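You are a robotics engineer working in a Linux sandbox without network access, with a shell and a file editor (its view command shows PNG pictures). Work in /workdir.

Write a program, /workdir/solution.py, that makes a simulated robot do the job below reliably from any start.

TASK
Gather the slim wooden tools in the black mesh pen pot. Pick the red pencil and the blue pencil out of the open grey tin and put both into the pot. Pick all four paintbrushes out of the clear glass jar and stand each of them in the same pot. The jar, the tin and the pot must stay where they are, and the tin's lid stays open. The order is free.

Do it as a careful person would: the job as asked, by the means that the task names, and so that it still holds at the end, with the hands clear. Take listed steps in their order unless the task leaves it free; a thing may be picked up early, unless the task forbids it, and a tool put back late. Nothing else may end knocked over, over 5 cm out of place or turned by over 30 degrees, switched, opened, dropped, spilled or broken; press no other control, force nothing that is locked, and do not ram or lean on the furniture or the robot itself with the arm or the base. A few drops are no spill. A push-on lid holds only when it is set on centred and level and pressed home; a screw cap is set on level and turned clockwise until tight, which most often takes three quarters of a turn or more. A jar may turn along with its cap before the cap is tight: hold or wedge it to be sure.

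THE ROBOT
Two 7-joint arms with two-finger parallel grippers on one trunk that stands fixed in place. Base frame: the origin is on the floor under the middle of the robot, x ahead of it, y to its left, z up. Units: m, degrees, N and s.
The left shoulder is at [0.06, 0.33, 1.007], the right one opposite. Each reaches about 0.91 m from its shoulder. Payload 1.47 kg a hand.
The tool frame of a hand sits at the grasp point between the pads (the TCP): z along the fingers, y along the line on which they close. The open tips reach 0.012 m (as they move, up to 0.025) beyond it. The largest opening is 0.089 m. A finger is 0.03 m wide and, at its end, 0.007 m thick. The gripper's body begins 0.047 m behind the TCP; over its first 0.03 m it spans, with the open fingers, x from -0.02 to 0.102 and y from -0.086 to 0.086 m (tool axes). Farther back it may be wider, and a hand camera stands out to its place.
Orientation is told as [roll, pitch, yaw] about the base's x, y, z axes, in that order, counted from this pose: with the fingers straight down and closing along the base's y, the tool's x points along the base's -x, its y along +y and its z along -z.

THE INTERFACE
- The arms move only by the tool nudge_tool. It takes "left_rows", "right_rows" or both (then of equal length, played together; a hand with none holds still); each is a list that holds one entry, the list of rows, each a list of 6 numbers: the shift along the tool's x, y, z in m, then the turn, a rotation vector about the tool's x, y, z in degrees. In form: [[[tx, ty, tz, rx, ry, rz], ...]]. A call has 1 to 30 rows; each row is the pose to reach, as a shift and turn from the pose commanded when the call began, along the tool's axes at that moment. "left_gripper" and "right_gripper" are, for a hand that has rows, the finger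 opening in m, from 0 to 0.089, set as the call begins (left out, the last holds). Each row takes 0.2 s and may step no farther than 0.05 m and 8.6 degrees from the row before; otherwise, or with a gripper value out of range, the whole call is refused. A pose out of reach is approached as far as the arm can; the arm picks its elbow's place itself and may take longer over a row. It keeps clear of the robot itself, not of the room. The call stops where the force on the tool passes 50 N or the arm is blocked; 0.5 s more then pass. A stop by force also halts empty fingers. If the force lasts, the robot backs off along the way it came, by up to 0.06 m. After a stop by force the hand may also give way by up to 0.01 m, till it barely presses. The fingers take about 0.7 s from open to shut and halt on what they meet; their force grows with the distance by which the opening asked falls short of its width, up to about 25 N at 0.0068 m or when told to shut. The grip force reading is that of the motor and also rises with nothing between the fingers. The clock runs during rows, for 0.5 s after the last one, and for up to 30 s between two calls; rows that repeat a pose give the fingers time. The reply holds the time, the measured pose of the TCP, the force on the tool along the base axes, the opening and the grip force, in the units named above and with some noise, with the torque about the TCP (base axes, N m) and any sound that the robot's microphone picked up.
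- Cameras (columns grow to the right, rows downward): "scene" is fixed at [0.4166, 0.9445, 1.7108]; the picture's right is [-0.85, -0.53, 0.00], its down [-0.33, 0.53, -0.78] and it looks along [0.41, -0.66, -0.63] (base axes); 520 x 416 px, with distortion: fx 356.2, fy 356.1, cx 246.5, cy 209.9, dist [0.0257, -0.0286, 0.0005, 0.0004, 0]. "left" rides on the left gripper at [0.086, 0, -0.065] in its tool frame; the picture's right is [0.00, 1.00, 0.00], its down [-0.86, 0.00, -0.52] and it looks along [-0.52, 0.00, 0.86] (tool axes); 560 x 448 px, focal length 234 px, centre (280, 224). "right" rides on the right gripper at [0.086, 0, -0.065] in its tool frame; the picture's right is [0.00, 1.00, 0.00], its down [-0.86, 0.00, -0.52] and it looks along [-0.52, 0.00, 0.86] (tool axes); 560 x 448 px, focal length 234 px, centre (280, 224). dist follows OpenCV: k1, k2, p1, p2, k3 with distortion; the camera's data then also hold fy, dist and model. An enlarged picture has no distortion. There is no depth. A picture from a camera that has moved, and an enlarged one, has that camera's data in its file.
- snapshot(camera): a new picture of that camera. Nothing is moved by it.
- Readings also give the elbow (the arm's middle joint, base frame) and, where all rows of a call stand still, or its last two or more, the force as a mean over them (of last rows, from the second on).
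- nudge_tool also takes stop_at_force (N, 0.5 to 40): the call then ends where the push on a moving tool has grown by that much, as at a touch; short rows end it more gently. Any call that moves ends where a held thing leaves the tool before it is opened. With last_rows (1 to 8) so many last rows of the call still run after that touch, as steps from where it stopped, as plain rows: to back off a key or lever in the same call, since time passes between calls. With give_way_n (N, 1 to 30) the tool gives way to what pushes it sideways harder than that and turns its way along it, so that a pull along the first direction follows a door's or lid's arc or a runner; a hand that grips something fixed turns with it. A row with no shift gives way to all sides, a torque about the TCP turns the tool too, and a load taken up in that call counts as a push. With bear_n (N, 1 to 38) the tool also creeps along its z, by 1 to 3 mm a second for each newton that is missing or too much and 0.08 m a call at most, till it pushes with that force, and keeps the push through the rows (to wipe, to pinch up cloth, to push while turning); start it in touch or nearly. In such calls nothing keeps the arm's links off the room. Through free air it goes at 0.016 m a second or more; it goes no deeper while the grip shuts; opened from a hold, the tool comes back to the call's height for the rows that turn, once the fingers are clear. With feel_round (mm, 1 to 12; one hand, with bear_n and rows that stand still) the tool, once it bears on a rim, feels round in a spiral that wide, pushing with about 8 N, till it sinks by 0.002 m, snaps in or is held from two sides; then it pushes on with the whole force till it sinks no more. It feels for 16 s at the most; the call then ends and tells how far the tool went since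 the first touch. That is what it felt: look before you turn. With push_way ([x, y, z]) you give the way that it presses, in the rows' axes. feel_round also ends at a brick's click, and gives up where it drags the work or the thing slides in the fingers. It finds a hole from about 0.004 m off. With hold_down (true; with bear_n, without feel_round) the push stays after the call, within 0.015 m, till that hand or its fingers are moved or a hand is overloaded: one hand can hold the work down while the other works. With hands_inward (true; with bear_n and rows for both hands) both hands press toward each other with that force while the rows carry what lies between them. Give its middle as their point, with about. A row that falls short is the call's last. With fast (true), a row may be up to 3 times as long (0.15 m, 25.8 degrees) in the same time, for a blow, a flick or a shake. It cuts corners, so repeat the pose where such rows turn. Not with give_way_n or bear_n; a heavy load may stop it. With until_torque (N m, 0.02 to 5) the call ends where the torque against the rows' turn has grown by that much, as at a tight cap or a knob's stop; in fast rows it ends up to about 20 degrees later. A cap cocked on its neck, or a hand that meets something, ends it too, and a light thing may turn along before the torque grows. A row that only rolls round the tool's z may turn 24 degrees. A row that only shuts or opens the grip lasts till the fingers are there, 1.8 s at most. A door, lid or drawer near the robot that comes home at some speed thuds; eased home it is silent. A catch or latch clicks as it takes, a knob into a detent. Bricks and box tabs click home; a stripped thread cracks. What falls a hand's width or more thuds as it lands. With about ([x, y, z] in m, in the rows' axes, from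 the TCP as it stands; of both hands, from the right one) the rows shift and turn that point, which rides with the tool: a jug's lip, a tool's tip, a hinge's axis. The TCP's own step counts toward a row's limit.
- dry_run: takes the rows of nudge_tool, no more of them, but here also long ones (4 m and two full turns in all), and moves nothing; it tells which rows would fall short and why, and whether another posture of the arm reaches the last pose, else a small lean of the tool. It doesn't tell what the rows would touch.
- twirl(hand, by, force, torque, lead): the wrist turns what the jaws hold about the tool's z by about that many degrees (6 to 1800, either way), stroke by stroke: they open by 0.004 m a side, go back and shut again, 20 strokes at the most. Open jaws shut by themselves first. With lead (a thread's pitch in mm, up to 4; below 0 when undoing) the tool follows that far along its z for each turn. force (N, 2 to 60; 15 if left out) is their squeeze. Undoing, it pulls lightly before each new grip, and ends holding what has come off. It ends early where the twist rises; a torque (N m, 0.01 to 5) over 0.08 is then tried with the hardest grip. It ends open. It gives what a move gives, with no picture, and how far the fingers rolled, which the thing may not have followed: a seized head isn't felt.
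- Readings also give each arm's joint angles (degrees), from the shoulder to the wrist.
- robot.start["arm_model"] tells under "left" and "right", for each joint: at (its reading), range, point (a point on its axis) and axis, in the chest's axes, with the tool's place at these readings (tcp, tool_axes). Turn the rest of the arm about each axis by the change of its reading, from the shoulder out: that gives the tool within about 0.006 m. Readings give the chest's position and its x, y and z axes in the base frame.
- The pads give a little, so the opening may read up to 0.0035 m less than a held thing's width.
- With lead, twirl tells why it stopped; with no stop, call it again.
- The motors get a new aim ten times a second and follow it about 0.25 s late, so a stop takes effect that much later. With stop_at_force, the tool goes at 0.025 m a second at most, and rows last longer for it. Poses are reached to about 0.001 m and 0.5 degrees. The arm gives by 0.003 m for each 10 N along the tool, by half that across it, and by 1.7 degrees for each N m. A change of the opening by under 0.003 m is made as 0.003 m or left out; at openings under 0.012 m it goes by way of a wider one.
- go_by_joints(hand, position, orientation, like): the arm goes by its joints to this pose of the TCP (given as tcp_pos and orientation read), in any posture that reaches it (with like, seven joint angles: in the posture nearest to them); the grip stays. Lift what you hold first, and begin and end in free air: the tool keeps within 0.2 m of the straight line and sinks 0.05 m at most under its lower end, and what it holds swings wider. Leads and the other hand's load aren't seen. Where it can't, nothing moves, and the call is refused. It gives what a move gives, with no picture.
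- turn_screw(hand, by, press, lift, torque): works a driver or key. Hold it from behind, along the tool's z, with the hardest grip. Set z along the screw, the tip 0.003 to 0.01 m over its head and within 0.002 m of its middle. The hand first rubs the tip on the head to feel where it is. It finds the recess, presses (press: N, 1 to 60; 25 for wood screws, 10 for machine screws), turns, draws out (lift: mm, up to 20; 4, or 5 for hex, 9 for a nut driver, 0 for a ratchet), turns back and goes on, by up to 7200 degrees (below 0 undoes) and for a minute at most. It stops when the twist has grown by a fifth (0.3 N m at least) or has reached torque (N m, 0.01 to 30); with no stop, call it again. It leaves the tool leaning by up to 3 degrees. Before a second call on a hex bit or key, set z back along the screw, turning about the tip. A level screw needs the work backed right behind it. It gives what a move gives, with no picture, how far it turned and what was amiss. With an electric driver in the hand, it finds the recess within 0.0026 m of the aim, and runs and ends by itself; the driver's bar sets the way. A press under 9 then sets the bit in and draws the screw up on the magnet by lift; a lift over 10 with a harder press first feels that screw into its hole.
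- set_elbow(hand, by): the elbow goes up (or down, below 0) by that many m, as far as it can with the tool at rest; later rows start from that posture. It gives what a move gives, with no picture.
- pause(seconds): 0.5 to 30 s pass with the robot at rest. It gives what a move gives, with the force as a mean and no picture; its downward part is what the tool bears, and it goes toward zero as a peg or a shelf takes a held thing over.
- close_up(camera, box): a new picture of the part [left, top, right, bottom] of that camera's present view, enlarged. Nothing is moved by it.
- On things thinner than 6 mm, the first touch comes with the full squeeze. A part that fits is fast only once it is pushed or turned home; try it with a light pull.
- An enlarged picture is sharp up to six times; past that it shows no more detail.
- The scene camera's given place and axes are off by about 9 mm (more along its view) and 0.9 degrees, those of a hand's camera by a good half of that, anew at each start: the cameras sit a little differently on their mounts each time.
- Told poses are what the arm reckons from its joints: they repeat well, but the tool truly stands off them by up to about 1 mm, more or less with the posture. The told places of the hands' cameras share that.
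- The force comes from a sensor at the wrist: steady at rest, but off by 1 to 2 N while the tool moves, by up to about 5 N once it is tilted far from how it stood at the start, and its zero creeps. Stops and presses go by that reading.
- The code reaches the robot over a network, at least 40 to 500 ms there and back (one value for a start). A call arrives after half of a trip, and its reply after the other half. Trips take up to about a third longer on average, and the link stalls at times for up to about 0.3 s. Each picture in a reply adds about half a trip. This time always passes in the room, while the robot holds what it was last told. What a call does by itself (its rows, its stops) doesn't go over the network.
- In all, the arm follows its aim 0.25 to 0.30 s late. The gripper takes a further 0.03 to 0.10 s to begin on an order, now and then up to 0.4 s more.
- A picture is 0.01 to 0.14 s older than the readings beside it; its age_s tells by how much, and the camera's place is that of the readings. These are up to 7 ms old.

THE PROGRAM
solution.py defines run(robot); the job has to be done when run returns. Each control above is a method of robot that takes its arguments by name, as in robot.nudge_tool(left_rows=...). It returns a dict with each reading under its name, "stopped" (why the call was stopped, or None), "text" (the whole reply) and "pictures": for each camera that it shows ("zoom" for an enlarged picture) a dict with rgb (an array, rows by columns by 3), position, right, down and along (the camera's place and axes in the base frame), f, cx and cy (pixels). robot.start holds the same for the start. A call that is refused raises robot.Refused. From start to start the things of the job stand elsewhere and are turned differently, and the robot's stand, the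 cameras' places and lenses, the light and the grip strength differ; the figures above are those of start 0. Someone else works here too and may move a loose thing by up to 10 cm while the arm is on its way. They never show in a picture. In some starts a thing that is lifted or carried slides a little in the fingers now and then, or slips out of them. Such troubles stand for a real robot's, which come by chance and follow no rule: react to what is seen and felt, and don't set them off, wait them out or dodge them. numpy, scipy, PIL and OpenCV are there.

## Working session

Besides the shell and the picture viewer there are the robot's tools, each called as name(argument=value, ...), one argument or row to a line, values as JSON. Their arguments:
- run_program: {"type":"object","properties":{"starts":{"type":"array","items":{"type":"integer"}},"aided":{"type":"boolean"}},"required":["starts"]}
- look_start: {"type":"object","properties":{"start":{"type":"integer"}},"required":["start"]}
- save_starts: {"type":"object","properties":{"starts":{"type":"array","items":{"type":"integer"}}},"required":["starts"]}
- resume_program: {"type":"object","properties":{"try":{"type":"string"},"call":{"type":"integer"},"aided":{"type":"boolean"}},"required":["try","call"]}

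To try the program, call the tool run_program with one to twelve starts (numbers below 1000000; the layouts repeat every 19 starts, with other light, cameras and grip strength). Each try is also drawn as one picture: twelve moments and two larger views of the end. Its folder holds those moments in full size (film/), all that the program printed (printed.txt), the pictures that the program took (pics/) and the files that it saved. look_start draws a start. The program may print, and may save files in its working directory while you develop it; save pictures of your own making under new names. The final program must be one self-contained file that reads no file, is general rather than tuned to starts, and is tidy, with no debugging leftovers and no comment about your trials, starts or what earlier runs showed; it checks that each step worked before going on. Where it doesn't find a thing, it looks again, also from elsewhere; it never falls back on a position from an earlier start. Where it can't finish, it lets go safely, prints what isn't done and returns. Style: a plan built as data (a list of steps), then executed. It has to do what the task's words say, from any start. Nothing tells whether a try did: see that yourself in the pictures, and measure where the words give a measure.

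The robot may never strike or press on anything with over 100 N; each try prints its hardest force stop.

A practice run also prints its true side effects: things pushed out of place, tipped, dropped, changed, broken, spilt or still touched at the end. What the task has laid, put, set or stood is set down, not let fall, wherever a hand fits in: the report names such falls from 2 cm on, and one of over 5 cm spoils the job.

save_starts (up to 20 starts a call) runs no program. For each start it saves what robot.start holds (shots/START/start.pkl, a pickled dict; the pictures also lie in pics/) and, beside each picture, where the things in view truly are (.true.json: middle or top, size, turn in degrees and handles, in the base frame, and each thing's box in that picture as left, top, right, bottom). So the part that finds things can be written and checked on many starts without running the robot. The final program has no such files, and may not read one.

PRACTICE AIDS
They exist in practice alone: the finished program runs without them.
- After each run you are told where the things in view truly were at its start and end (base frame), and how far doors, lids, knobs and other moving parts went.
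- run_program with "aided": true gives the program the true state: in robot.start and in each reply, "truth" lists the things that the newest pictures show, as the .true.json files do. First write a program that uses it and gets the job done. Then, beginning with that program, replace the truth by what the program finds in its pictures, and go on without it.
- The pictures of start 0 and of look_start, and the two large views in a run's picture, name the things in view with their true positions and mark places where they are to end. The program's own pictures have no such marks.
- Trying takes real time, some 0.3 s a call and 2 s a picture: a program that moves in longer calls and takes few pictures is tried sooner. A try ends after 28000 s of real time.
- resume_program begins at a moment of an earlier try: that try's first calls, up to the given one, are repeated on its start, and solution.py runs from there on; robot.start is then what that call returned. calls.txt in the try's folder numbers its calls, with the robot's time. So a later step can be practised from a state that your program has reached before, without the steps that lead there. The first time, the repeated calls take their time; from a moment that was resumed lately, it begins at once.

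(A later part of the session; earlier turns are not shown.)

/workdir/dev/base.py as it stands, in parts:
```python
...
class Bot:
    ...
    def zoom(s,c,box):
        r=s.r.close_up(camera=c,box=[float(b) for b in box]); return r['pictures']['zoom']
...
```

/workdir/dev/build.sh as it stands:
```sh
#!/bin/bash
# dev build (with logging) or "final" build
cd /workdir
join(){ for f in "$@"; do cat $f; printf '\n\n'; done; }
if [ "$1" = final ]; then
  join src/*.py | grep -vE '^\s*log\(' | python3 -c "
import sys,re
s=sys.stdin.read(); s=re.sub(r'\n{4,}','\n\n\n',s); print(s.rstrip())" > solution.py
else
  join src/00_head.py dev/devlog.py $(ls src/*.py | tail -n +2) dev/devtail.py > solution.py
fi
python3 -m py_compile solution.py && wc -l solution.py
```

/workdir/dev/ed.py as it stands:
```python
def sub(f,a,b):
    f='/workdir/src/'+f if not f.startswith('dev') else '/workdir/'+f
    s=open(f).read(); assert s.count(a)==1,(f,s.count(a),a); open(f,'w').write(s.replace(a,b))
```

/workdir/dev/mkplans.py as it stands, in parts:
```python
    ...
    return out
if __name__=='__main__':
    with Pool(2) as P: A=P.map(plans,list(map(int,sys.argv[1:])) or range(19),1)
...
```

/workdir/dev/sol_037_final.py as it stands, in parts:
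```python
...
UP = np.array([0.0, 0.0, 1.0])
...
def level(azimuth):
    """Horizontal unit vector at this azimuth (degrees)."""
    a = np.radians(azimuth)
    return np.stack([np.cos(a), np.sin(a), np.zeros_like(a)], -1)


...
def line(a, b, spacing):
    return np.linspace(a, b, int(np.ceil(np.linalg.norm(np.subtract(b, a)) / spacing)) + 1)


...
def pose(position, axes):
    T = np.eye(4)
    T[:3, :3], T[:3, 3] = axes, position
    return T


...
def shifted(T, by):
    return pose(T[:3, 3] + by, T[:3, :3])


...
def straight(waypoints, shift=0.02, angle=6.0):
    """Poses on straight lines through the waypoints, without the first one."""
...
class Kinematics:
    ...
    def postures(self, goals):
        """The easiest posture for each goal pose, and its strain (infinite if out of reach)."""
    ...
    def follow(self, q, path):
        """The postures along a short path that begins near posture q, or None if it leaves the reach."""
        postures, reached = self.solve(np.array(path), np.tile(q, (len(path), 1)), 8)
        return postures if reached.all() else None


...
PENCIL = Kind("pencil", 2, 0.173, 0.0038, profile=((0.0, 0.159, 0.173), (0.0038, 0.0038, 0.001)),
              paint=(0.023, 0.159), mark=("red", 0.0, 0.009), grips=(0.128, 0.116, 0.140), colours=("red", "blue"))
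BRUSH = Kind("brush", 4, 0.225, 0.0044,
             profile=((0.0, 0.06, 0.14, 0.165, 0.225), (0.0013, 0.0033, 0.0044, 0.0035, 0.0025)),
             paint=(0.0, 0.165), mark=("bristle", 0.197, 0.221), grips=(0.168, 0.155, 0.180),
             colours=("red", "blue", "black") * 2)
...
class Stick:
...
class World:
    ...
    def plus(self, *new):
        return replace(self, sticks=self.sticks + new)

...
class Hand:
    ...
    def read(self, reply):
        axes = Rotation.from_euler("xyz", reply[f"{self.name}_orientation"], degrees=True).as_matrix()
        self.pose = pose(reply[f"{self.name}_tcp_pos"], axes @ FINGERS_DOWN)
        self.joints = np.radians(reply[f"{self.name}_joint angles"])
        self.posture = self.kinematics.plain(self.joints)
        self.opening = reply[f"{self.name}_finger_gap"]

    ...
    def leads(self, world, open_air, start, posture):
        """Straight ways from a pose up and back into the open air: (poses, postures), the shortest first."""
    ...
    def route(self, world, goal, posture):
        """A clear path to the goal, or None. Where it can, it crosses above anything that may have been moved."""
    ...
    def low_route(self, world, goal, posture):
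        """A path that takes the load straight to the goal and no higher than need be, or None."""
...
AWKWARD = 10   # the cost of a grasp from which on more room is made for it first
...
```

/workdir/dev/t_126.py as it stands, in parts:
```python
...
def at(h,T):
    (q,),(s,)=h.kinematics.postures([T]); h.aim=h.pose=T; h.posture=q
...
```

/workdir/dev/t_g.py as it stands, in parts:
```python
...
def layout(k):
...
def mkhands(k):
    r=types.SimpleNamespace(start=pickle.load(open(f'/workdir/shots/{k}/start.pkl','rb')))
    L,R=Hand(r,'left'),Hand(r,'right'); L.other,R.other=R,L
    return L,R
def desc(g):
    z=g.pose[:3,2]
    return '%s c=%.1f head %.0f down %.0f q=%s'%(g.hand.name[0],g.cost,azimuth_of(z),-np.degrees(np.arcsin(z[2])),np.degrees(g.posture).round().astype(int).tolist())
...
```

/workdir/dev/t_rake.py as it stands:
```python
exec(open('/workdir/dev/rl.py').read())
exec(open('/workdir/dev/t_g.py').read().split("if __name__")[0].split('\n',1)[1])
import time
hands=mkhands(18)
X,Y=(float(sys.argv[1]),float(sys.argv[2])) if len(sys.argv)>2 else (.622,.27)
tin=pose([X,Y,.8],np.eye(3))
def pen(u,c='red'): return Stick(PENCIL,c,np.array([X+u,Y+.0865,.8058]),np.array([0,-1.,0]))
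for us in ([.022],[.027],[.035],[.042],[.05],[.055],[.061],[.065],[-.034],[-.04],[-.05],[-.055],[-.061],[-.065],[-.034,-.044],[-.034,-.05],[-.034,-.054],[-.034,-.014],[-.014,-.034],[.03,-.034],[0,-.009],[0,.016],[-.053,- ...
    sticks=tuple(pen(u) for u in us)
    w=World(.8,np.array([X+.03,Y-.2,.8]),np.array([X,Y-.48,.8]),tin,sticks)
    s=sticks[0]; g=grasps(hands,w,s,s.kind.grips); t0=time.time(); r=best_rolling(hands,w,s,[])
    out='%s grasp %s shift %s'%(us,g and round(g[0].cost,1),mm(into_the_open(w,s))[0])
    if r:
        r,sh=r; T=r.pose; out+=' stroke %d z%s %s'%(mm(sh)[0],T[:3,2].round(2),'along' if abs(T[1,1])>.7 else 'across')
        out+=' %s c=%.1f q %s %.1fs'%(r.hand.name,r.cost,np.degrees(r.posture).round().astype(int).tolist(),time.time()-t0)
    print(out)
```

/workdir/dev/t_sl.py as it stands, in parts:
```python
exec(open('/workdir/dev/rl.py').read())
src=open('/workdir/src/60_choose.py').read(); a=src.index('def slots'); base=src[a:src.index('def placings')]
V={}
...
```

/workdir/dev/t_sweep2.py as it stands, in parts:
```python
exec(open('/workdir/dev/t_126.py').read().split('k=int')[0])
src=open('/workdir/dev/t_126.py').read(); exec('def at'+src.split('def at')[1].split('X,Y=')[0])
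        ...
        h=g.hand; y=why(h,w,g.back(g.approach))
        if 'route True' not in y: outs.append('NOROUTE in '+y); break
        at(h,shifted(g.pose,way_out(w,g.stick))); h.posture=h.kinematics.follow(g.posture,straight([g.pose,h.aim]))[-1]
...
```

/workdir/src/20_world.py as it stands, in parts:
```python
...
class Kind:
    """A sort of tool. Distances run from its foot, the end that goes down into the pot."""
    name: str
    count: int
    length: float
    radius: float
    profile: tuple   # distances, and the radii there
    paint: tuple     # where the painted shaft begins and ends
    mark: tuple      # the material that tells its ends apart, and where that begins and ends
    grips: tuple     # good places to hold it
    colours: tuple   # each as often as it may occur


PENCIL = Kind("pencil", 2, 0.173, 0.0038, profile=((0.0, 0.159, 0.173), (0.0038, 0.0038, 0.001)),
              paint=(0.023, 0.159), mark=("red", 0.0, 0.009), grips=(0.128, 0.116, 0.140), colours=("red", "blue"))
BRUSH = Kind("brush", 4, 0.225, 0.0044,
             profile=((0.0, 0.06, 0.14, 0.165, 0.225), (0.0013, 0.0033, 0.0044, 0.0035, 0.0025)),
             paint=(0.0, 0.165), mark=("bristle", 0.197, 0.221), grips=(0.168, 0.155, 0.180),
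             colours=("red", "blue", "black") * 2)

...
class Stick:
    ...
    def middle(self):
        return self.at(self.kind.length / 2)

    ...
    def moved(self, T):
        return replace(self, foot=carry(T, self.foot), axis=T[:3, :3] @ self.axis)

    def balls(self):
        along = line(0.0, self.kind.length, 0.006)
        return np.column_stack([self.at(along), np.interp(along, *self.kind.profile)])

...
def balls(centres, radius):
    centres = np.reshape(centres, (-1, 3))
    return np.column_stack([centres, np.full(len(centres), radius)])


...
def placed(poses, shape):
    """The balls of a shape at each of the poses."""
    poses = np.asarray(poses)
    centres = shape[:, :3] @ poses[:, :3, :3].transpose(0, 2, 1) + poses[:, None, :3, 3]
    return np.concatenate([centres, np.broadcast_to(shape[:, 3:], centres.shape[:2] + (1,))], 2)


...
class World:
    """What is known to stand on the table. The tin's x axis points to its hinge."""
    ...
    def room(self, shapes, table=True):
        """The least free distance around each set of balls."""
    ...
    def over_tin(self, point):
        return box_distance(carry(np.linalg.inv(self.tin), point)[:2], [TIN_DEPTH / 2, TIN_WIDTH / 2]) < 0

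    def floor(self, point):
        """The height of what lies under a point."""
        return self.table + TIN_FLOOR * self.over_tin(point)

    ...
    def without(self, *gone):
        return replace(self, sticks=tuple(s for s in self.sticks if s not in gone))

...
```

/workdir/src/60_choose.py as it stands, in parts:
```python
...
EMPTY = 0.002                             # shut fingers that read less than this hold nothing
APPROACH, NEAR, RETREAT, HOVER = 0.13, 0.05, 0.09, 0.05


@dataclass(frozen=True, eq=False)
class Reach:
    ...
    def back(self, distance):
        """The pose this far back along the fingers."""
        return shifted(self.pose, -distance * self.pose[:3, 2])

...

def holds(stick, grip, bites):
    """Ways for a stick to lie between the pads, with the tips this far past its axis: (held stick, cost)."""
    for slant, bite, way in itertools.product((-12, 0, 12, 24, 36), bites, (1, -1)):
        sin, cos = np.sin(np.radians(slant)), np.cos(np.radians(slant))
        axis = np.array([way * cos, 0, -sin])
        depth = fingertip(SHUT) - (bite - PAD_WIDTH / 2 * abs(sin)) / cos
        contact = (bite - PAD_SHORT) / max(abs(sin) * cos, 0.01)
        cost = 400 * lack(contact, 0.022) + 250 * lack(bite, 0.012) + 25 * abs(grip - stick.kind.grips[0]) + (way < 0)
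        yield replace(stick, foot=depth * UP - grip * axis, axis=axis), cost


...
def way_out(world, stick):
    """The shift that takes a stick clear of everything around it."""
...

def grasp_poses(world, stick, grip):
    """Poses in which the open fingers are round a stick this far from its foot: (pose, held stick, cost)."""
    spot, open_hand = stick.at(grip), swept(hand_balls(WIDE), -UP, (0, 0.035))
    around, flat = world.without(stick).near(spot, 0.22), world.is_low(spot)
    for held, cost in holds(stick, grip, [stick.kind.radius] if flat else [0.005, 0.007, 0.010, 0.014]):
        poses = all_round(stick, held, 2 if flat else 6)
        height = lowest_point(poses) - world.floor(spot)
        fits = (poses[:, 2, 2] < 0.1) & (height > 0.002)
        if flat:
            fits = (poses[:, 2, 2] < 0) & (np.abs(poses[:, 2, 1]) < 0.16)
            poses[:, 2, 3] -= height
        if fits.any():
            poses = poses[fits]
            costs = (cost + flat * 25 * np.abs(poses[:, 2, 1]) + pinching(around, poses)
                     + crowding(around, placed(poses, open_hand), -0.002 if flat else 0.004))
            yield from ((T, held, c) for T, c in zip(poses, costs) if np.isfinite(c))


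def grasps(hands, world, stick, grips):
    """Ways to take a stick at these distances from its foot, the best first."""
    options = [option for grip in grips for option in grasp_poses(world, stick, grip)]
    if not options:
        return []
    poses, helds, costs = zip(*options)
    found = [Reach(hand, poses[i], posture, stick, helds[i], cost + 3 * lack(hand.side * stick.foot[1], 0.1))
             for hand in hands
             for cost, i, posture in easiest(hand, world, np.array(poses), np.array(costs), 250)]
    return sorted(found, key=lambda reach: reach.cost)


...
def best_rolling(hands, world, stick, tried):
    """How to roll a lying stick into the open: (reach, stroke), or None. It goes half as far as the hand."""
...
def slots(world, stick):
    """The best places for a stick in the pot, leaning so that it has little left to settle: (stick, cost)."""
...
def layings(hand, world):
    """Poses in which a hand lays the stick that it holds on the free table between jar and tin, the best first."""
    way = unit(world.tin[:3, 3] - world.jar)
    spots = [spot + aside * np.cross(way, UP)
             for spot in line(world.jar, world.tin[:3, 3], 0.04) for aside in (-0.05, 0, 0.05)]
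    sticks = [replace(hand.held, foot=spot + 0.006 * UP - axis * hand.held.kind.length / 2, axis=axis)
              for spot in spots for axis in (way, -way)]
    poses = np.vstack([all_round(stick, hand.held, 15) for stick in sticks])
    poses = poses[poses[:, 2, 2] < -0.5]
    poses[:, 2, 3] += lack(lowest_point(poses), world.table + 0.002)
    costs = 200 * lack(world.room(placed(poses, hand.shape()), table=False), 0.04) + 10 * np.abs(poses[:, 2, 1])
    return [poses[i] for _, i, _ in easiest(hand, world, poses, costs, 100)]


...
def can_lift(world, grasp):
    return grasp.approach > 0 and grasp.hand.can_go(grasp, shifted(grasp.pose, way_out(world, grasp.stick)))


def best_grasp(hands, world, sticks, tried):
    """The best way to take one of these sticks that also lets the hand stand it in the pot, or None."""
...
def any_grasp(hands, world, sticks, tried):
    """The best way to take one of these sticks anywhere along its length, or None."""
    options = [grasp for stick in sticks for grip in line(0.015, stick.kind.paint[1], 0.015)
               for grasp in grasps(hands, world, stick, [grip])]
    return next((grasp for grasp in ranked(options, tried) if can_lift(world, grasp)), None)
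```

View /workdir/runs/038_start151/film.png

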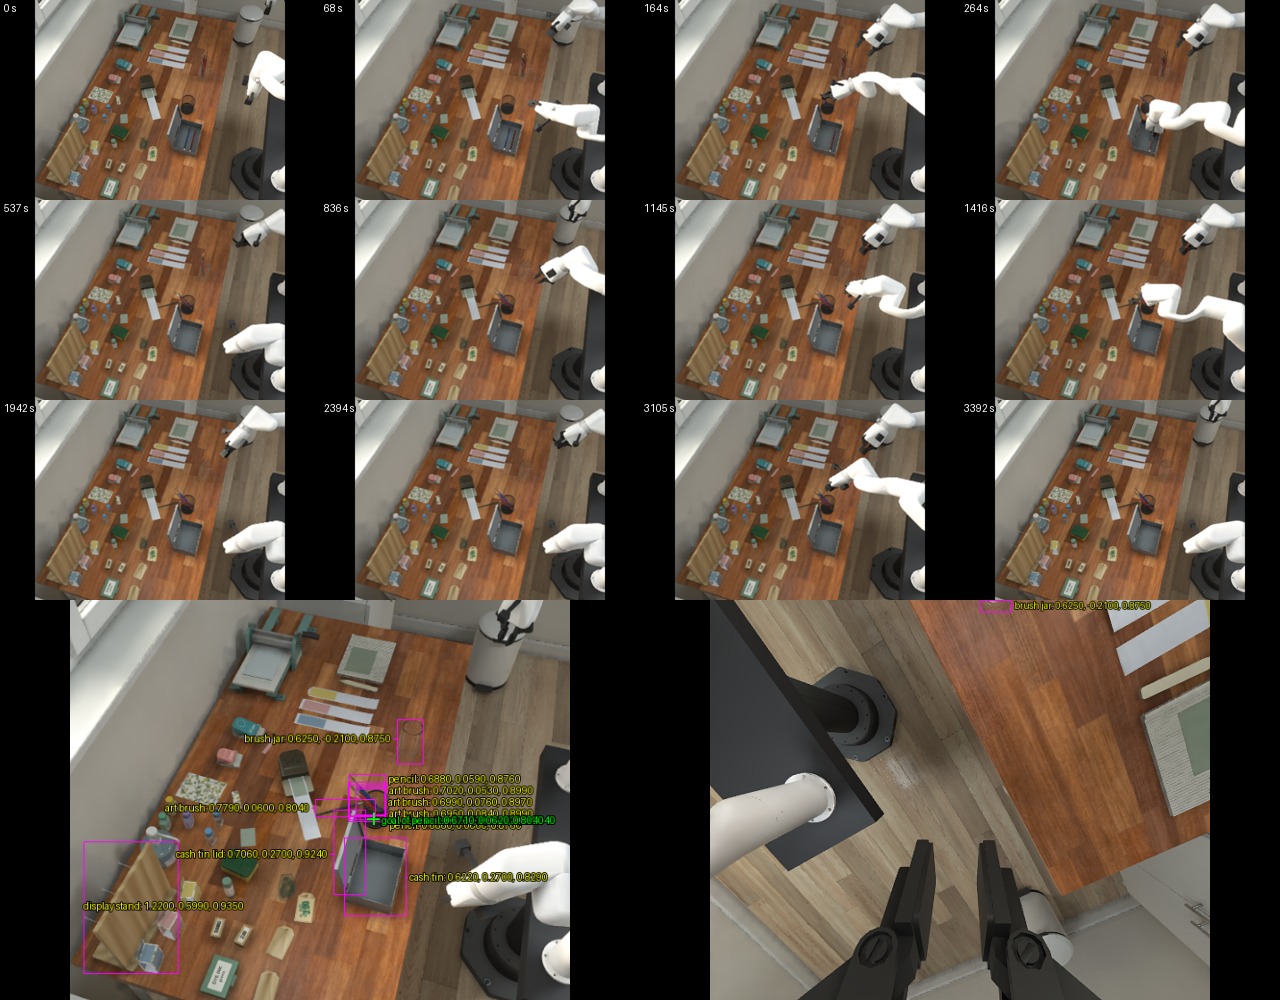

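```bash
cd /workdir && grep -h 'seen in around' runs/033_start86/log.txt | tail -5; grep -h 'vessel pot' runs/033_start86/log.txt | tail -1; cat dev/t_drop.py; python3 - <<'E'
import glob,cv2,numpy as np,os
fs=sorted(glob.glob('/workdir/runs/038_start151/pics/*zoom.png'),key=lambda f:int(os.path.basename(f).split('_')[0]))
print(len(fs))
sel=fs[-14:-8]
ims=[cv2.resize(cv2.imread(f),(560,448)) for f in sel]
cv2.imwrite('/workdir/dev/m.png',np.vstack([np.hstack(ims[:3]),np.hstack(ims[3:])]))
E
```

```text
  seen in around red brush 0.73 foot[801, 79, 799] mid[899, 134, 801] lean 89 to 29
  seen in around red pencil 0.56 foot[805, 81, 802] mid[880, 124, 803] lean 89 to 30
  seen in around red brush 0.74 foot[800, 78, 801] mid[898, 134, 802] lean 89 to 29
  seen in around red pencil 0.55 foot[804, 81, 800] mid[879, 123, 803] lean 89 to 29
  seen in around black pencil 0.59 foot[762, 85, 963] mid[730, 106, 886] lean 154 to 147
  vessel pot_score [746, 132, 799] 0.38 pic 345
exec(open('/workdir/dev/t_rake.py').read().split('for us in')[0])
w=World(.8,np.array([.671,.062,.8]),np.array([.625,-.21,.8]),tin,(pen(0),))
g=grasps(hands,w,w.sticks[0])[0]; held=g.held; hand=g.hand; w=w.without(w.sticks[0]); c=tin[:3,3]
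for u in (.056,.05,.045,.04,-.056,-.05,-.045):
  for h in (0.012,0.016,0.022,0.03,0.04,.05):
    axis=np.array([0,-1.,0]); tgt=replace(held,foot=c+u*w.tin[:3,0]+UP*(0.002+h)-axis*0.0865,axis=axis)
    poses=all_round(tgt,held,3); poses=poses[poses[:,2,2]<-0.5]
    room=w.room(placed(poses,swept(hand_balls(WIDE),-UP,(0,0.03))))
    costs=np.where(room>0.001,5*poses[:,2,2],np.inf)
    e=easiest(hand,w,poses,costs,100)
    if e: print(u,h,poses[e[0][1]][:3,2].round(2),room.max()); break
  else: print(u,'none',room.max())
635
```

View /workdir/dev/m.png

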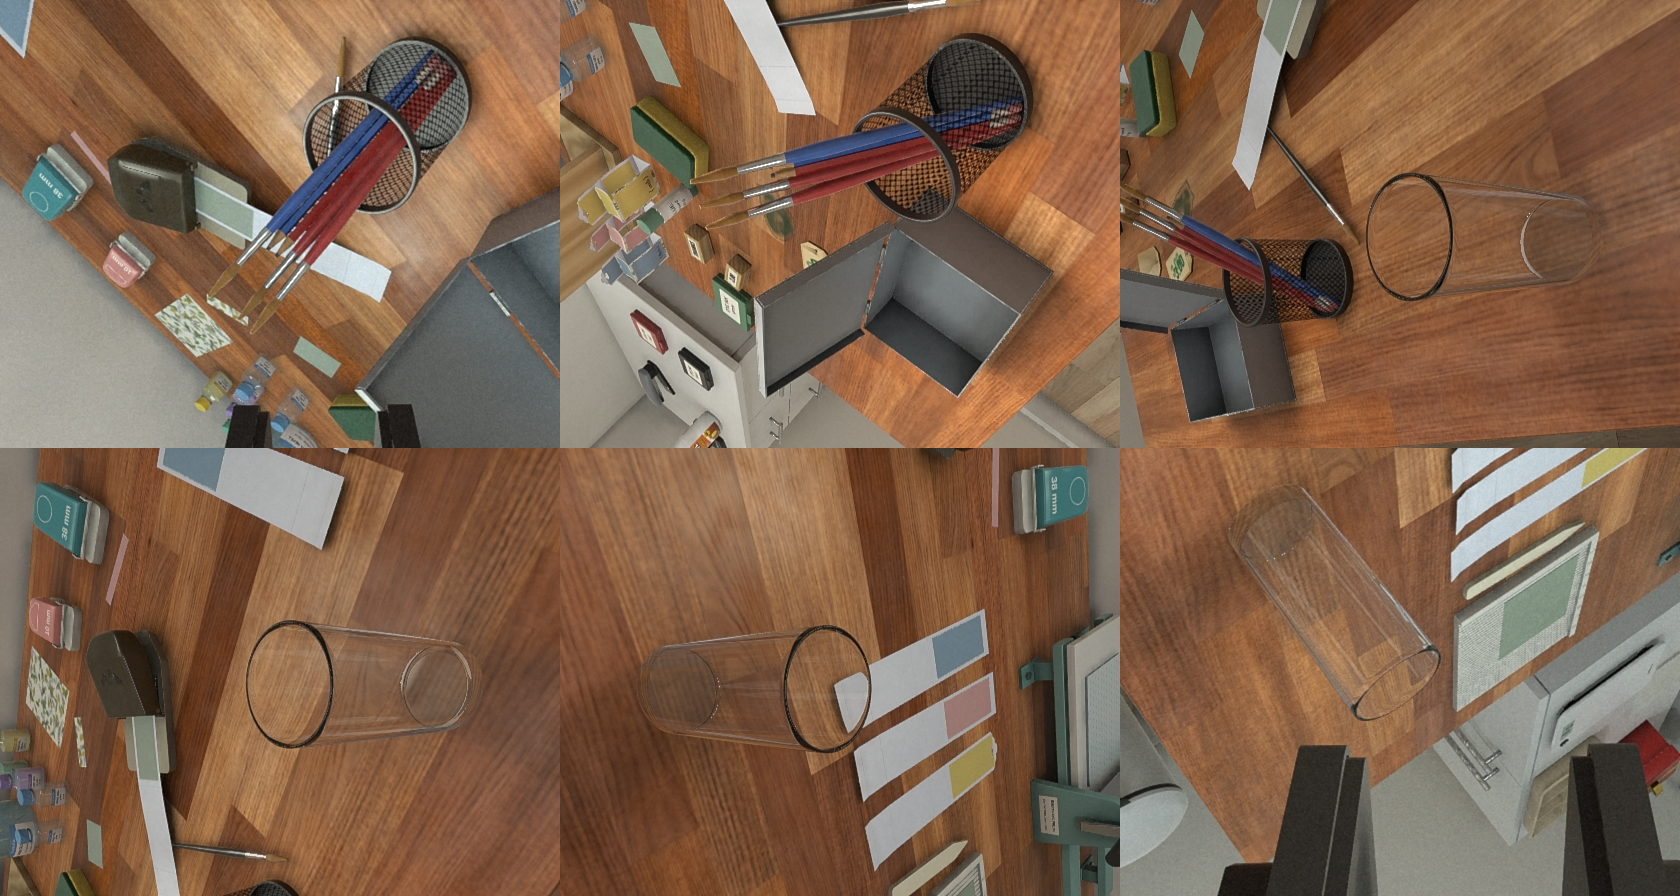

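```bash
cd /workdir && cat > dev/t_151.py <<'E'
exec(open('/workdir/dev/t_126.py').read().split('k=int')[0])
src=open('/workdir/dev/t_126.py').read(); exec('def at'+src.split('def at')[1].split('X,Y=')[0])
def filled(w,nb):
    w=replace(w,sticks=())
    for kind in [PENCIL]*2+[BRUSH]*nb:
        w=w.plus(slots(w,Stick(kind,'red',0*UP,UP))[0][0])
    return w
def lying(mid,az): 
    ax=level(az); return Stick(BRUSH,'black',np.r_[mid,.804]-ax*.1125,ax)
if __name__=='__main__':
  hs=open('/workdir/src/60_choose.py').read()
  for k,mid,az in ((18,(.779,.06),-144),(10,(.899,.134),29)):
    hands=L,R=mkhands(k); w=filled(layout(k),3); s=lying(mid,az); w=w.plus(s)
    for h in hands: at(h,h.rest); h.opening=.022
    for sl in ('(-12, 0, 12, 24, 36)','(48,)','(60,)','(68,)'):
        exec('def holds'+hs.split('def holds')[1].split('\n\n\n')[0].replace('(-12, 0, 12, 24, 36)',sl))
        out=[]
        for grip in np.arange(.015,.22,.015):
            gs=[g for g in grasps(hands,w,s,[grip])[:10] if can_lift(w,g)]
            if gs: out.append('%.3f %s'%(grip,desc(gs[0])))
        print(k,sl,out)
E
python3 dev/t_151.py
```

```text
18 (-12, 0, 12, 24, 36) ['0.210 l c=10.1 head 36 down 54 q=[41, 51, -6, 72, -39, 53, -84]']
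18 (48,) ['0.195 l c=10.6 head 36 down 42 q=[46, 52, -10, 74, -50, 54, -73]', '0.210 l c=10.3 head 36 down 42 q=[47, 51, -10, 75, -50, 55, -72]']
18 (60,) ['0.180 l c=10.3 head 36 down 30 q=[51, 52, -14, 74, -60, 58, -65]', '0.195 l c=9.7 head 36 down 30 q=[52, 52, -13, 75, -60, 59, -64]', '0.210 l c=10.0 head 36 down 30 q=[53, 51, -13, 76, -60, 61, -63]']
18 (68,) ['0.165 l c=9.6 head 36 down 22 q=[53, 54, -16, 74, -66, 62, -60]', '0.180 l c=8.7 head 36 down 22 q=[54, 53, -15, 75, -66, 63, -59]', '0.195 l c=9.0 head 36 down 22 q=[55, 52, -15, 76, -66, 64, -59]', '0.210 l c=9.4 head 36 down 22 q=[57, 52, -14, 76, -66, 66, -58]']
10 (-12, 0, 12, 24, 36) []
10 (48,) []
10 (60,) []
10 (68,) []
```

```bash
cd /workdir && for r in runs/03[023]_start*; do [ -f $r/log.txt ] && awk '/^  grasp /{g=$0; n=0; w=1} w&&/play/{ for(i=1;i<=NF;i++) if($i=="gap"&&$(i+1)<0.012){ split(g,a,"|"); split(a[2],b," "); split(a[3],c," "); print c[2],int(b[2]+.5),int(b[4]+(b[4]<0?-.5:.5)),(c[length(c)-2]>80?"flat":"up"),$(i+1); w=0} }' $r/log.txt; done | awk '{k=$1" "$2" "$4; n[k]++; if(!(k in lo)||$5<lo[k])lo[k]=$5; if($5>hi[k])hi[k]=$5} END{for(k in n) print k,n[k],lo[k],hi[k]}' | sort -k1,1 -k2,2n; cat dev/x_slip.py dev/xbuild.sh
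```

```text
brush 42 up 3 0.0 0.0056
brush 56 up 1 0.0 
brush 97 up 1 0.0081 0.0081
brush 155 flat 2 0.0093 0.0093
brush 155 up 2 0.0092 0.0093
brush 168 flat 5 0.0 0.0081
brush 168 up 117 0.0 0.0085
brush 180 flat 2 0.0072 0.0072
brush 180 up 40 0.0 0.0076
pencil 116 up 2 0.0 
pencil 128 flat 3 0.0 
pencil 128 up 78 0.0 0.0077
pencil 140 up 2 0.0 
_play=Hand.play; SL={'n':0,'rng':None}
def play(self,path,opening=None,**o):
    if SL['rng'] is None: SL['rng']=np.random.default_rng(int(time.time()*1000)%100000+int(abs(self.robot.start['left_tcp_pos'][0])*1e4))
    r=SL['rng']
    if self.held and opening is None and len(path)>3 and SL['n']<4 and r.random()<0.02*min(len(path),14):
        SL['n']+=1; k=r.integers(2,len(path))
        st=_play(self,path[:k],**o)
        if st: return st
        note('FORCED SLIP',sdesc(self.held.moved(self.pose)))
        _play(self,[self.aim]*5,0.03); _play(self,[self.aim]*5,0.0); return 'slipped'
    return _play(self,path,opening,**o)
Hand.play=play
#!/bin/bash
cd /workdir; dev/build.sh; python3 - "$1" <<'P'
import sys
s=open('/workdir/solution.py').read()
s=s.replace("def run(robot):\n    try: _run",open(sys.argv[1]).read()+"def run(robot):\n    try: _run")
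open('/workdir/solution.py','w').write(s)
P
python3 -m py_compile solution.py
```

```bash
cd /workdir && cp -r src dev/src_038 && python3 - <<'E'
exec(open('dev/ed.py').read())
sub('20_world.py','''    grips: tuple     # good places to hold it
''','''    grips: tuple     # good places to hold it
    firm: tuple      # between where it can be held at all
''')
sub('20_world.py','''grips=(0.128, 0.116, 0.140), colours=("red", "blue"))''','''grips=(0.128, 0.116, 0.140), firm=(0.015, 0.159),
              colours=("red", "blue"))''')
sub('20_world.py','''grips=(0.168, 0.155, 0.180),
''','''grips=(0.168, 0.155, 0.180), firm=(0.030, 0.195),
''')
sub('60_choose.py','''APPROACH, NEAR, RETREAT, HOVER = 0.13, 0.05, 0.09, 0.05
''','''APPROACH, NEAR, RETREAT, HOVER = 0.13, 0.05, 0.09, 0.05
GOOD_SLANTS, ALL_SLANTS = range(-12, 37, 12), range(-60, 61, 12)   # of the fingers toward a stick's foot
''')
sub('60_choose.py','def holds(stick, grip, bites):','def holds(stick, grip, slants, bites):')
sub('60_choose.py','itertools.product((-12, 0, 12, 24, 36), bites, (1, -1))','itertools.product(slants, bites, (1, -1))')
sub('60_choose.py','def grasp_poses(world, stick, grip):','def grasp_poses(world, stick, grip, slants):')
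sub('60_choose.py','holds(stick, grip, [stick.kind.radius] if flat','holds(stick, grip, slants, [stick.kind.radius] if flat')
sub('60_choose.py','''            fits = (poses[:, 2, 2] < 0) & (np.abs(poses[:, 2, 1]) < 0.16)
            poses[:, 2, 3] -= height
''','''            poses[:, 2, 3] -= height
            body_clear = World(world.floor(spot)).room(placed(poses, open_hand[open_hand[:, 3] > 0.01])) > 0.008
            fits = (poses[:, 2, 2] < 0) & (np.abs(poses[:, 2, 1]) < 0.16) & body_clear
''')
sub('60_choose.py','def grasps(hands, world, stick, grips):','def grasps(hands, world, stick, grips, slants=GOOD_SLANTS):')
sub('60_choose.py','grasp_poses(world, stick, grip)]','grasp_poses(world, stick, grip, slants)]')
sub('60_choose.py','''line(0.015, stick.kind.paint[1], 0.015)
               for grasp in grasps(hands, world, stick, [grip])]''','''line(*stick.kind.firm, 0.015)
               for grasp in grasps(hands, world, stick, [grip], ALL_SLANTS)]''')
sub('60_choose.py','poses = poses[poses[:, 2, 2] < -0.5]','poses = poses[poses[:, 2, 2] < -0.45]')
E
cat > dev/t_land.py <<'E'
exec(open('/workdir/dev/t_151.py').read().split("if __name__")[0])
rng=np.random.default_rng(int(sys.argv[1])); t0=time.time(); NEW=ALL_SLANTS; cases=[]
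def outcome(hands,w,s):
    for h in hands: h.held=None; at(h,h.rest); h.opening=.022
    g=best_grasp(hands,w,[s],[])
    if g and g.cost<=AWKWARD: return 'grasp'
    if best_rolling(hands,w,s,[]): return 'roll'
    if g: return 'grasp'
    t=time.time(); g=any_grasp(hands,w,[s],[]); t=time.time()-t
    if g is None: return 'STUCK'
    slant=-np.degrees(np.arcsin(g.held.axis[2])); grip=(g.pose[:3,3]-s.foot)@s.axis
    out='any%s slant %.0f grip %.0f %s %.0fs'%('NEW' if slant<-13 or slant>37 or grip>.172 else '',slant,1000*grip,desc(g),t)
    h=g.hand
    if 'route True' not in why(h,w,g.back(g.approach)): return out+' NOROUTE'
    lift=way_out(w,s); at(h,shifted(g.pose,lift)); h.posture=h.kinematics.follow(g.posture,straight([g.pose,h.aim]))[-1]
    w=w.without(s); h.held=g.held; h.opening=.007
    out+=' lift %d room %d'%(mm(lift)[2],mm(h.room(w,[h.aim],h.posture[None])[0]))
    for i,goal in enumerate(layings(h,w)[:5]):
        goal=shifted(goal,.05*UP); (q,),(st_,)=h.kinematics.postures([goal])
        if np.isfinite(st_) and (h.low_route(w,goal,q) or h.route(w,goal,q)): return out+' lay %d at %s'%(i,mm(h.held.moved(goal).middle)[:2])
    return out+' NOLAY'
if __name__=='__main__':
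  first=[(18,(.779,.06),-144),(10,(.899,.134),29)] if sys.argv[1]=='1' else []
  while time.time()-t0<float(sys.argv[2]):
    if first: k,mid,az=first.pop(0); nb=3
    else:
        k=rng.integers(19); w=layout(k); mid=(w.pot+level(rng.uniform(0,360))*rng.uniform(.05,.16))[:2]; az=rng.uniform(-180,180); nb=rng.integers(4)
    w=layout(k); s=lying(mid,az)
    if replace(w,sticks=()).room(s.balls(),False)<0 or any(w.over_tin(p) for p in (s.foot,s.top)) or s.middle[0]<w.tin[0,3]-.05: continue
    hands=L,R=mkhands(k); w=filled(w,nb).plus(s)
    print(k,nb,'pot',mm(w.pot)[:2],'mid',mm(mid),'az %.0f'%az,outcome(hands,w,s),flush=True)
E
export OMP_NUM_THREADS=1 OPENBLAS_NUM_THREADS=1; timeout 570 python3 dev/t_land.py 1 500 > dev/sw1.txt 2>&1 & timeout 570 python3 dev/t_land.py 2 500 > dev/sw2.txt 2>&1; wait; cat dev/sw1.txt dev/sw2.txt | awk '{print $11}' | sort | uniq -c; cat dev/sw1.txt dev/sw2.txt | grep -vE 'grasp$|roll$'
```

```text
     26 STUCK
     14 any
     13 anyNEW
    195 grasp
     33 roll
18 3 pot [671, 62] mid [779, 60] az -144 anyNEW slant 60 grip 233 l c=11.4 head 36 down 30 q=[58, 57, -23, 75, -53, 54, 116] 3s lift 50 room 13 lay 4 at [572, 233]
10 3 pot [747, 133] mid [899, 134] az 29 STUCK
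18 0 pot [671, 62] mid [804, 52] az -50 STUCK
10 0 pot [747, 133] mid [795, 248] az 25 STUCK
18 0 pot [671, 62] mid [794, 35] az 120 STUCK
8 0 pot [699, 101] mid [608, 114] az 41 any slant 0 grip 58 l c=5.3 head 0 down 90 q=[28, 28, -2, 104, 1, 48, 67] 2s lift 120 room 7 NOLAY
8 3 pot [699, 101] mid [774, 154] az -16 STUCK
14 3 pot [741, 126] mid [846, 52] az 63 anyNEW slant -24 grip 19 r c=15.3 head 50 down 65 q=[16, 68, 9, 42, 7, 50, -50] 4s lift 50 room 50 lay 0 at [624, 61]
18 0 pot [671, 62] mid [795, 146] az 92 anyNEW slant 60 grip 219 l c=17.0 head -84 down 30 q=[-17, 78, 23, 34, 38, 78, -115] 3s NOROUTE
10 0 pot [747, 133] mid [784, 58] az 49 any slant -12 grip 39 r c=7.8 head 49 down 78 q=[23, 62, 4, 48, 1, 59, -25] 2s lift 50 room 32 lay 0 at [574, 11]
10 1 pot [747, 133] mid [773, 227] az 134 STUCK
14 3 pot [741, 126] mid [831, 86] az 83 STUCK
10 2 pot [747, 133] mid [882, 204] az 163 STUCK
10 1 pot [747, 133] mid [815, 148] az -76 anyNEW slant -60 grip -8 l c=16.0 head -79 down 30 q=[-20, 70, 23, 50, 42, 69, -104] 2s lift 50 room -3 NOLAY
10 0 pot [747, 133] mid [830, 200] az -89 STUCK
3 3 pot [647, 79] mid [765, 44] az -70 STUCK
1 3 pot [556, 93] mid [700, 110] az 166 STUCK
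10 2 pot [747, 133] mid [820, 114] az 24 anyNEW slant -60 grip -8 l c=13.9 head 24 down 30 q=[49, 46, -22, 92, -77, 36, 125] 2s lift 120 room 16 lay 4 at [675, -210]
8 0 pot [699, 101] mid [726, 3] az 139 any slant 12 grip 104 l c=8.2 head -41 down 78 q=[24, 60, 3, 52, 0, 57, -16] 3s lift 110 room 20 lay 0 at [524, -26]
17 2 pot [612, -44] mid [765, -24] az 51 any slant -12 grip 25 r c=8.2 head 51 down 78 q=[15, 45, 6, 78, 3, 47, -35] 3s lift 50 room 2 NOLAY
14 3 pot [741, 126] mid [868, 31] az -60 STUCK
5 1 pot [634, -64] mid [761, -69] az -159 STUCK
18 0 pot [671, 62] mid [814, 88] az -61 STUCK
14 1 pot [741, 126] mid [820, 136] az -42 STUCK
4 2 pot [614, -44] mid [735, -48] az -40 anyNEW slant -24 grip 129 l c=12.8 head -57 down 65 q=[23, 63, 8, 52, 8, 45, -18] 2s lift 50 room -5 NOLAY
12 3 pot [696, -87] mid [779, -175] az 8 any slant 0 grip 85 r c=4.4 head 0 down 90 q=[13, 61, 0, 46, 0, 72, 4] 3s NOROUTE
8 1 pot [699, 101] mid [824, 103] az 132 anyNEW slant 12 grip 200 l c=11.4 head -75 down 77 q=[6, 59, 6, 52, 8, 64, -42] 3s lift 50 room 9 lay 0 at [524, -26]
18 1 pot [671, 62] mid [761, 15] az 70 any slant -12 grip 66 r c=7.3 head 70 down 78 q=[19, 66, 6, 40, 4, 66, -50] 3s lift 50 room 24 lay 4 at [574, -63]
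18 0 pot [671, 62] mid [720, 168] az -139 STUCK
14 2 pot [741, 126] mid [807, 129] az -104 STUCK
4 3 pot [614, -44] mid [763, 7] az 41 STUCK
10 0 pot [747, 133] mid [898, 102] az -92 STUCK
12 1 pot [696, -87] mid [821, -41] az -49 any slant -12 grip 25 l c=9.9 head -31 down 77 q=[22, 65, 3, 42, -1, 60, -26] 4s lift 50 room 44 lay 0 at [574, -26]
10 2 pot [747, 133] mid [710, 226] az 80 anyNEW slant -60 grip -8 r c=21.7 head 75 down 30 q=[-9, 70, 57, 84, 19, 11, -97] 2s lift 120 room -5 lay 0 at [675, -173]
14 3 pot [741, 126] mid [800, 8] az -21 any slant -12 grip 66 l c=7.8 head -21 down 78 q=[24, 64, 0, 45, -1, 60, 4] 3s lift 50 room 22 lay 0 at [624, 61]
10 3 pot [747, 133] mid [860, 109] az -67 STUCK
12 2 pot [696, -87] mid [839, -23] az 63 anyNEW slant -24 grip 19 r c=14.1 head 68 down 66 q=[8, 66, 11, 44, 12, 58, -57] 3s lift 50 room -2 NOLAY
14 3 pot [741, 126] mid [880, 64] az 12 anyNEW slant -36 grip 67 l c=13.4 head 15 down 54 q=[29, 71, -13, 40, -16, 43, 49] 3s lift 50 room 17 lay 0 at [624, -13]
3 3 pot [647, 79] mid [743, -35] az -37 any slant 0 grip 71 r c=7.9 head 53 down 84 q=[26, 58, -1, 53, 4, 63, 60] 3s lift 120 room 8 lay 1 at [724, -62]
14 1 pot [741, 126] mid [793, 184] az -2 anyNEW slant -36 grip 26 r c=16.7 head 6 down 54 q=[47, 71, -12, 41, -17, 41, 61] 2s lift 110 room 24 lay 0 at [725, -160]
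14 2 pot [741, 126] mid [873, 123] az -62 STUCK
8 2 pot [699, 101] mid [795, 145] az -12 STUCK
10 3 pot [747, 133] mid [889, 90] az 97 STUCK
14 3 pot [741, 126] mid [774, 24] az -49 anyNEW slant -36 grip 177 l c=10.0 head -46 down 54 q=[18, 70, 11, 44, 9, 34, -37] 3s lift 120 room 25 lay 0 at [624, 24]
4 3 pot [614, -44] mid [700, 28] az -100 any slant 0 grip 71 l c=5.1 head 0 down 90 q=[20, 57, 5, 54, -4, 69, -76] 2s NOROUTE
8 0 pot [699, 101] mid [783, 194] az -50 any slant 0 grip 71 l c=5.9 head 0 down 90 q=[8, 60, 1, 49, -1, 71, -41] 3s lift 50 room 31 lay 0 at [524, -26]
10 1 pot [747, 133] mid [752, 191] az 36 anyNEW slant -36 grip 12 l c=12.8 head 36 down 54 q=[42, 35, -20, 102, -39, 33, 94] 2s lift 110 room 8 NOLAY
8 2 pot [699, 101] mid [780, 13] az 164 any slant 24 grip 110 l c=11.0 head -16 down 66 q=[25, 60, -2, 57, -3, 40, 11] 3s lift 100 room 17 lay 0 at [524, -26]
14 3 pot [741, 126] mid [900, 113] az -82 STUCK
5 1 pot [634, -64] mid [700, -91] az 113 any slant 0 grip 57 r c=6.4 head 23 down 90 q=[18, 54, -4, 60, 4, 66, 81] 2s lift 110 room 8 NOLAY
3 1 pot [647, 79] mid [760, 14] az 80 any slant -12 grip 39 r c=8.0 head 80 down 78 q=[16, 65, 7, 41, 4, 68, -63] 3s lift 50 room 50 lay 0 at [724, 12]
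10 1 pot [747, 133] mid [902, 116] az -30 STUCK
18 1 pot [671, 62] mid [736, 65] az -43 STUCK
```

```bash
cd /workdir && cat dev/sw1.txt dev/sw2.txt | grep -E 'NOLAY|NOROUTE|STUCK|any' | sed -E 's/^([0-9]+) ([0-9]) pot .* mid \[([-0-9]+), ([-0-9]+)\] az ([-0-9]+) (.*)/\1 \2 \3 \4 \5 \6/' > dev/hard.txt; cat > dev/t_land2.py <<'E'
exec(open('/workdir/dev/t_land.py').read().split("if __name__=='__main__':\n  first")[0])
for line_ in open('/workdir/dev/hard.txt'):
    if 'NOLAY' not in line_ and 'NOROUTE' not in line_: continue
    k,nb,x,y,az=map(int,line_.split()[:5]); w=layout(k); s=lying((x/1000,y/1000),az); hands=L,R=mkhands(k); w=filled(w,nb).plus(s)
    for h in hands: h.held=None; at(h,h.rest); h.opening=.022
    g=any_grasp(hands,w,[s],[])
    if not g: print(k,nb,x,y,az,'none'); continue
    h=g.hand; out='%s appr %.2f | %s'%(desc(g),g.approach,why(h,w,g.back(g.approach)))
    lift=way_out(w,s); at(h,shifted(g.pose,lift)); h.posture=h.kinematics.follow(g.posture,straight([g.pose,h.aim]))[-1]
    w=w.without(s); h.held=g.held; h.opening=.007
    out+=' | lift %d room %d outs %s'%(mm(lift)[2],mm(h.room(w,[h.aim],h.posture[None])[0]),[len(list(h.leads(w,replace(w,table=w.table+a),h.aim,h.posture))) for a in (.103,0)])
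    out+=' layings %s'%[why(h,w,shifted(goal,.05*UP)) for goal in layings(h,w)[:2]]
    print(k,nb,x,y,az,out)
E
python3 dev/t_land2.py 0
```

```text
8 0 608 114 41 l c=5.3 head 0 down 90 q=[28, 28, -2, 104, 1, 48, 67] appr 0.13 | strain 0.4 room 0.047 leads 7 leads 15 route True | lift 120 room 7 outs [0, 0] layings ['strain 0.3 room 0.052 leads 2 leads 15 route False', 'strain 0.4 room 0.048 leads 2 leads 15 route False']
18 0 795 146 92 l c=16.7 head -83 down 30 q=[-17, 77, 23, 37, 39, 77, -116] appr 0.05 | strain 3.5 room 0.015 leads 0 leads 0 route False | lift 50 room 6 outs [0, 0] layings ['strain 2.4 room 0.014 leads 3 leads 10 route False', 'strain 2.5 room 0.014 leads 3 leads 10 route False']
10 1 815 148 -76 l c=16.6 head -78 down 30 q=[-21, 69, 23, 52, 42, 68, -105] appr 0.13 | strain 1.9 room 0.024 leads 0 leads 3 route True | lift 50 room -5 outs [0, 0] layings ['strain 2.5 room 0.015 leads 2 leads 9 route False', 'strain 2.4 room 0.014 leads 3 leads 10 route False']
17 2 765 -24 51 r c=8.2 head 51 down 78 q=[14, 45, 6, 78, 3, 47, -35] appr 0.13 | strain 0.2 room 0.010 leads 6 leads 11 route True | lift 50 room 3 outs [0, 0] layings ['strain 1.7 room 0.044 leads 2 leads 15 route False', 'strain 1.8 room 0.045 leads 2 leads 14 route False']
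4 2 735 -48 -40 l c=12.6 head -57 down 65 q=[22, 63, 8, 51, 8, 45, -18] appr 0.13 | strain 0.2 room 0.011 leads 5 leads 12 route True | lift 50 room -4 outs [0, 0] layings ['strain 0.8 room 0.031 leads 2 leads 15 route False', 'strain 0.8 room 0.011 leads 2 leads 13 route False']
12 3 779 -175 8 r c=4.4 head 0 down 90 q=[13, 61, 0, 46, 0, 72, 4] appr 0.05 | strain 0.7 room 0.017 leads 0 leads 0 route False | lift 50 room 13 outs [2, 2] layings ['strain 0.4 room 0.047 leads 3 leads 15 route True', 'strain 1.3 room 0.052 leads 2 leads 15 route True']
12 2 839 -23 63 r c=14.3 head 67 down 66 q=[7, 66, 11, 44, 12, 58, -57] appr 0.13 | strain 0.6 room 0.027 leads 4 leads 11 route True | lift 50 room -2 outs [0, 0] layings ['strain 1.8 room 0.027 leads 1 leads 12 route False', 'strain inf']
4 3 700 28 -100 l c=5.1 head 0 down 90 q=[20, 57, 5, 54, -4, 69, -76] appr 0.09 | strain 1.0 room -0.000 leads 0 leads 0 route False | lift 50 room 9 outs [0, 0] layings ['strain 0.4 room 0.047 leads 2 leads 15 route False', 'strain 0.3 room 0.047 leads 2 leads 15 route False']
10 1 752 191 36 l c=12.7 head 36 down 54 q=[42, 35, -20, 102, -39, 33, 94] appr 0.13 | strain 1.2 room 0.081 leads 6 leads 15 route True | lift 110 room 8 outs [0, 0] layings ['strain 1.3 room 0.027 leads 3 leads 13 route False', 'strain 1.0 room 0.016 leads 1 leads 5 route False']
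5 1 700 -91 113 r c=6.4 head 23 down 90 q=[18, 54, -4, 60, 4, 66, 81] appr 0.13 | strain 1.1 room 0.025 leads 5 leads 8 route True | lift 110 room 8 outs [0, 0] layings ['strain 0.4 room 0.017 leads 3 leads 11 route False', 'strain 0.4 room 0.016 leads 2 leads 11 route False']
```

```bash
cd /workdir && sed -n 1,98p src/10_geometry.py | grep -A12 -E '^def (straight|ring|line|lack|shifted)\('
```

```text
def lack(have, want):
    return np.maximum(0, want - have)


def level(azimuth):
    """Horizontal unit vector at this azimuth (degrees)."""
    a = np.radians(azimuth)
    return np.stack([np.cos(a), np.sin(a), np.zeros_like(a)], -1)


def azimuth_of(v):
    return np.degrees(np.arctan2(v[..., 1], v[..., 0]))

--
def line(a, b, spacing):
    return np.linspace(a, b, int(np.ceil(np.linalg.norm(np.subtract(b, a)) / spacing)) + 1)


def ring(centre, radius, count):
    return centre + radius * level(np.arange(count) * 360.0 / count)


def pose(position, axes):
    T = np.eye(4)
    T[:3, :3], T[:3, 3] = axes, position
    return T


def frame(position, y, z):
    """Pose with its z axis along z and its y axis as near to y as can be."""
    z = unit(z)
--
def shifted(T, by):
    return pose(T[:3, 3] + by, T[:3, :3])


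def carry(T, points):
    return points @ T[:3, :3].T + T[:3, 3]


def step_between(A, B):
    """Shift (m) and turn (degrees) from pose A to pose B, in A's axes."""
    D = np.linalg.inv(A) @ B
    return np.r_[D[:3, 3], Rotation.from_matrix(D[:3, :3]).as_rotvec(degrees=True)]

--
def straight(waypoints, shift=0.02, angle=6.0):
    """Poses on straight lines through the waypoints, without the first one."""
    path = []
    for A, B in zip(waypoints, waypoints[1:]):
        step = step_between(A, B)
        n = int(max(1, np.ceil(length(step[:3]) / shift), np.ceil(length(step[3:]) / angle)))
        path += [stepped(A, step * (i + 1) / n) for i in range(n)]
    return path


def pointing(position, heading, tilt, spin=0.0):
    """Fingers tilted from straight down toward the heading; at spin 0 the camera is on top."""
    axes = turn(UP, heading) @ turn([0, 1, 0], -tilt) @ FINGERS_DOWN @ turn(UP, 180 + spin)
```

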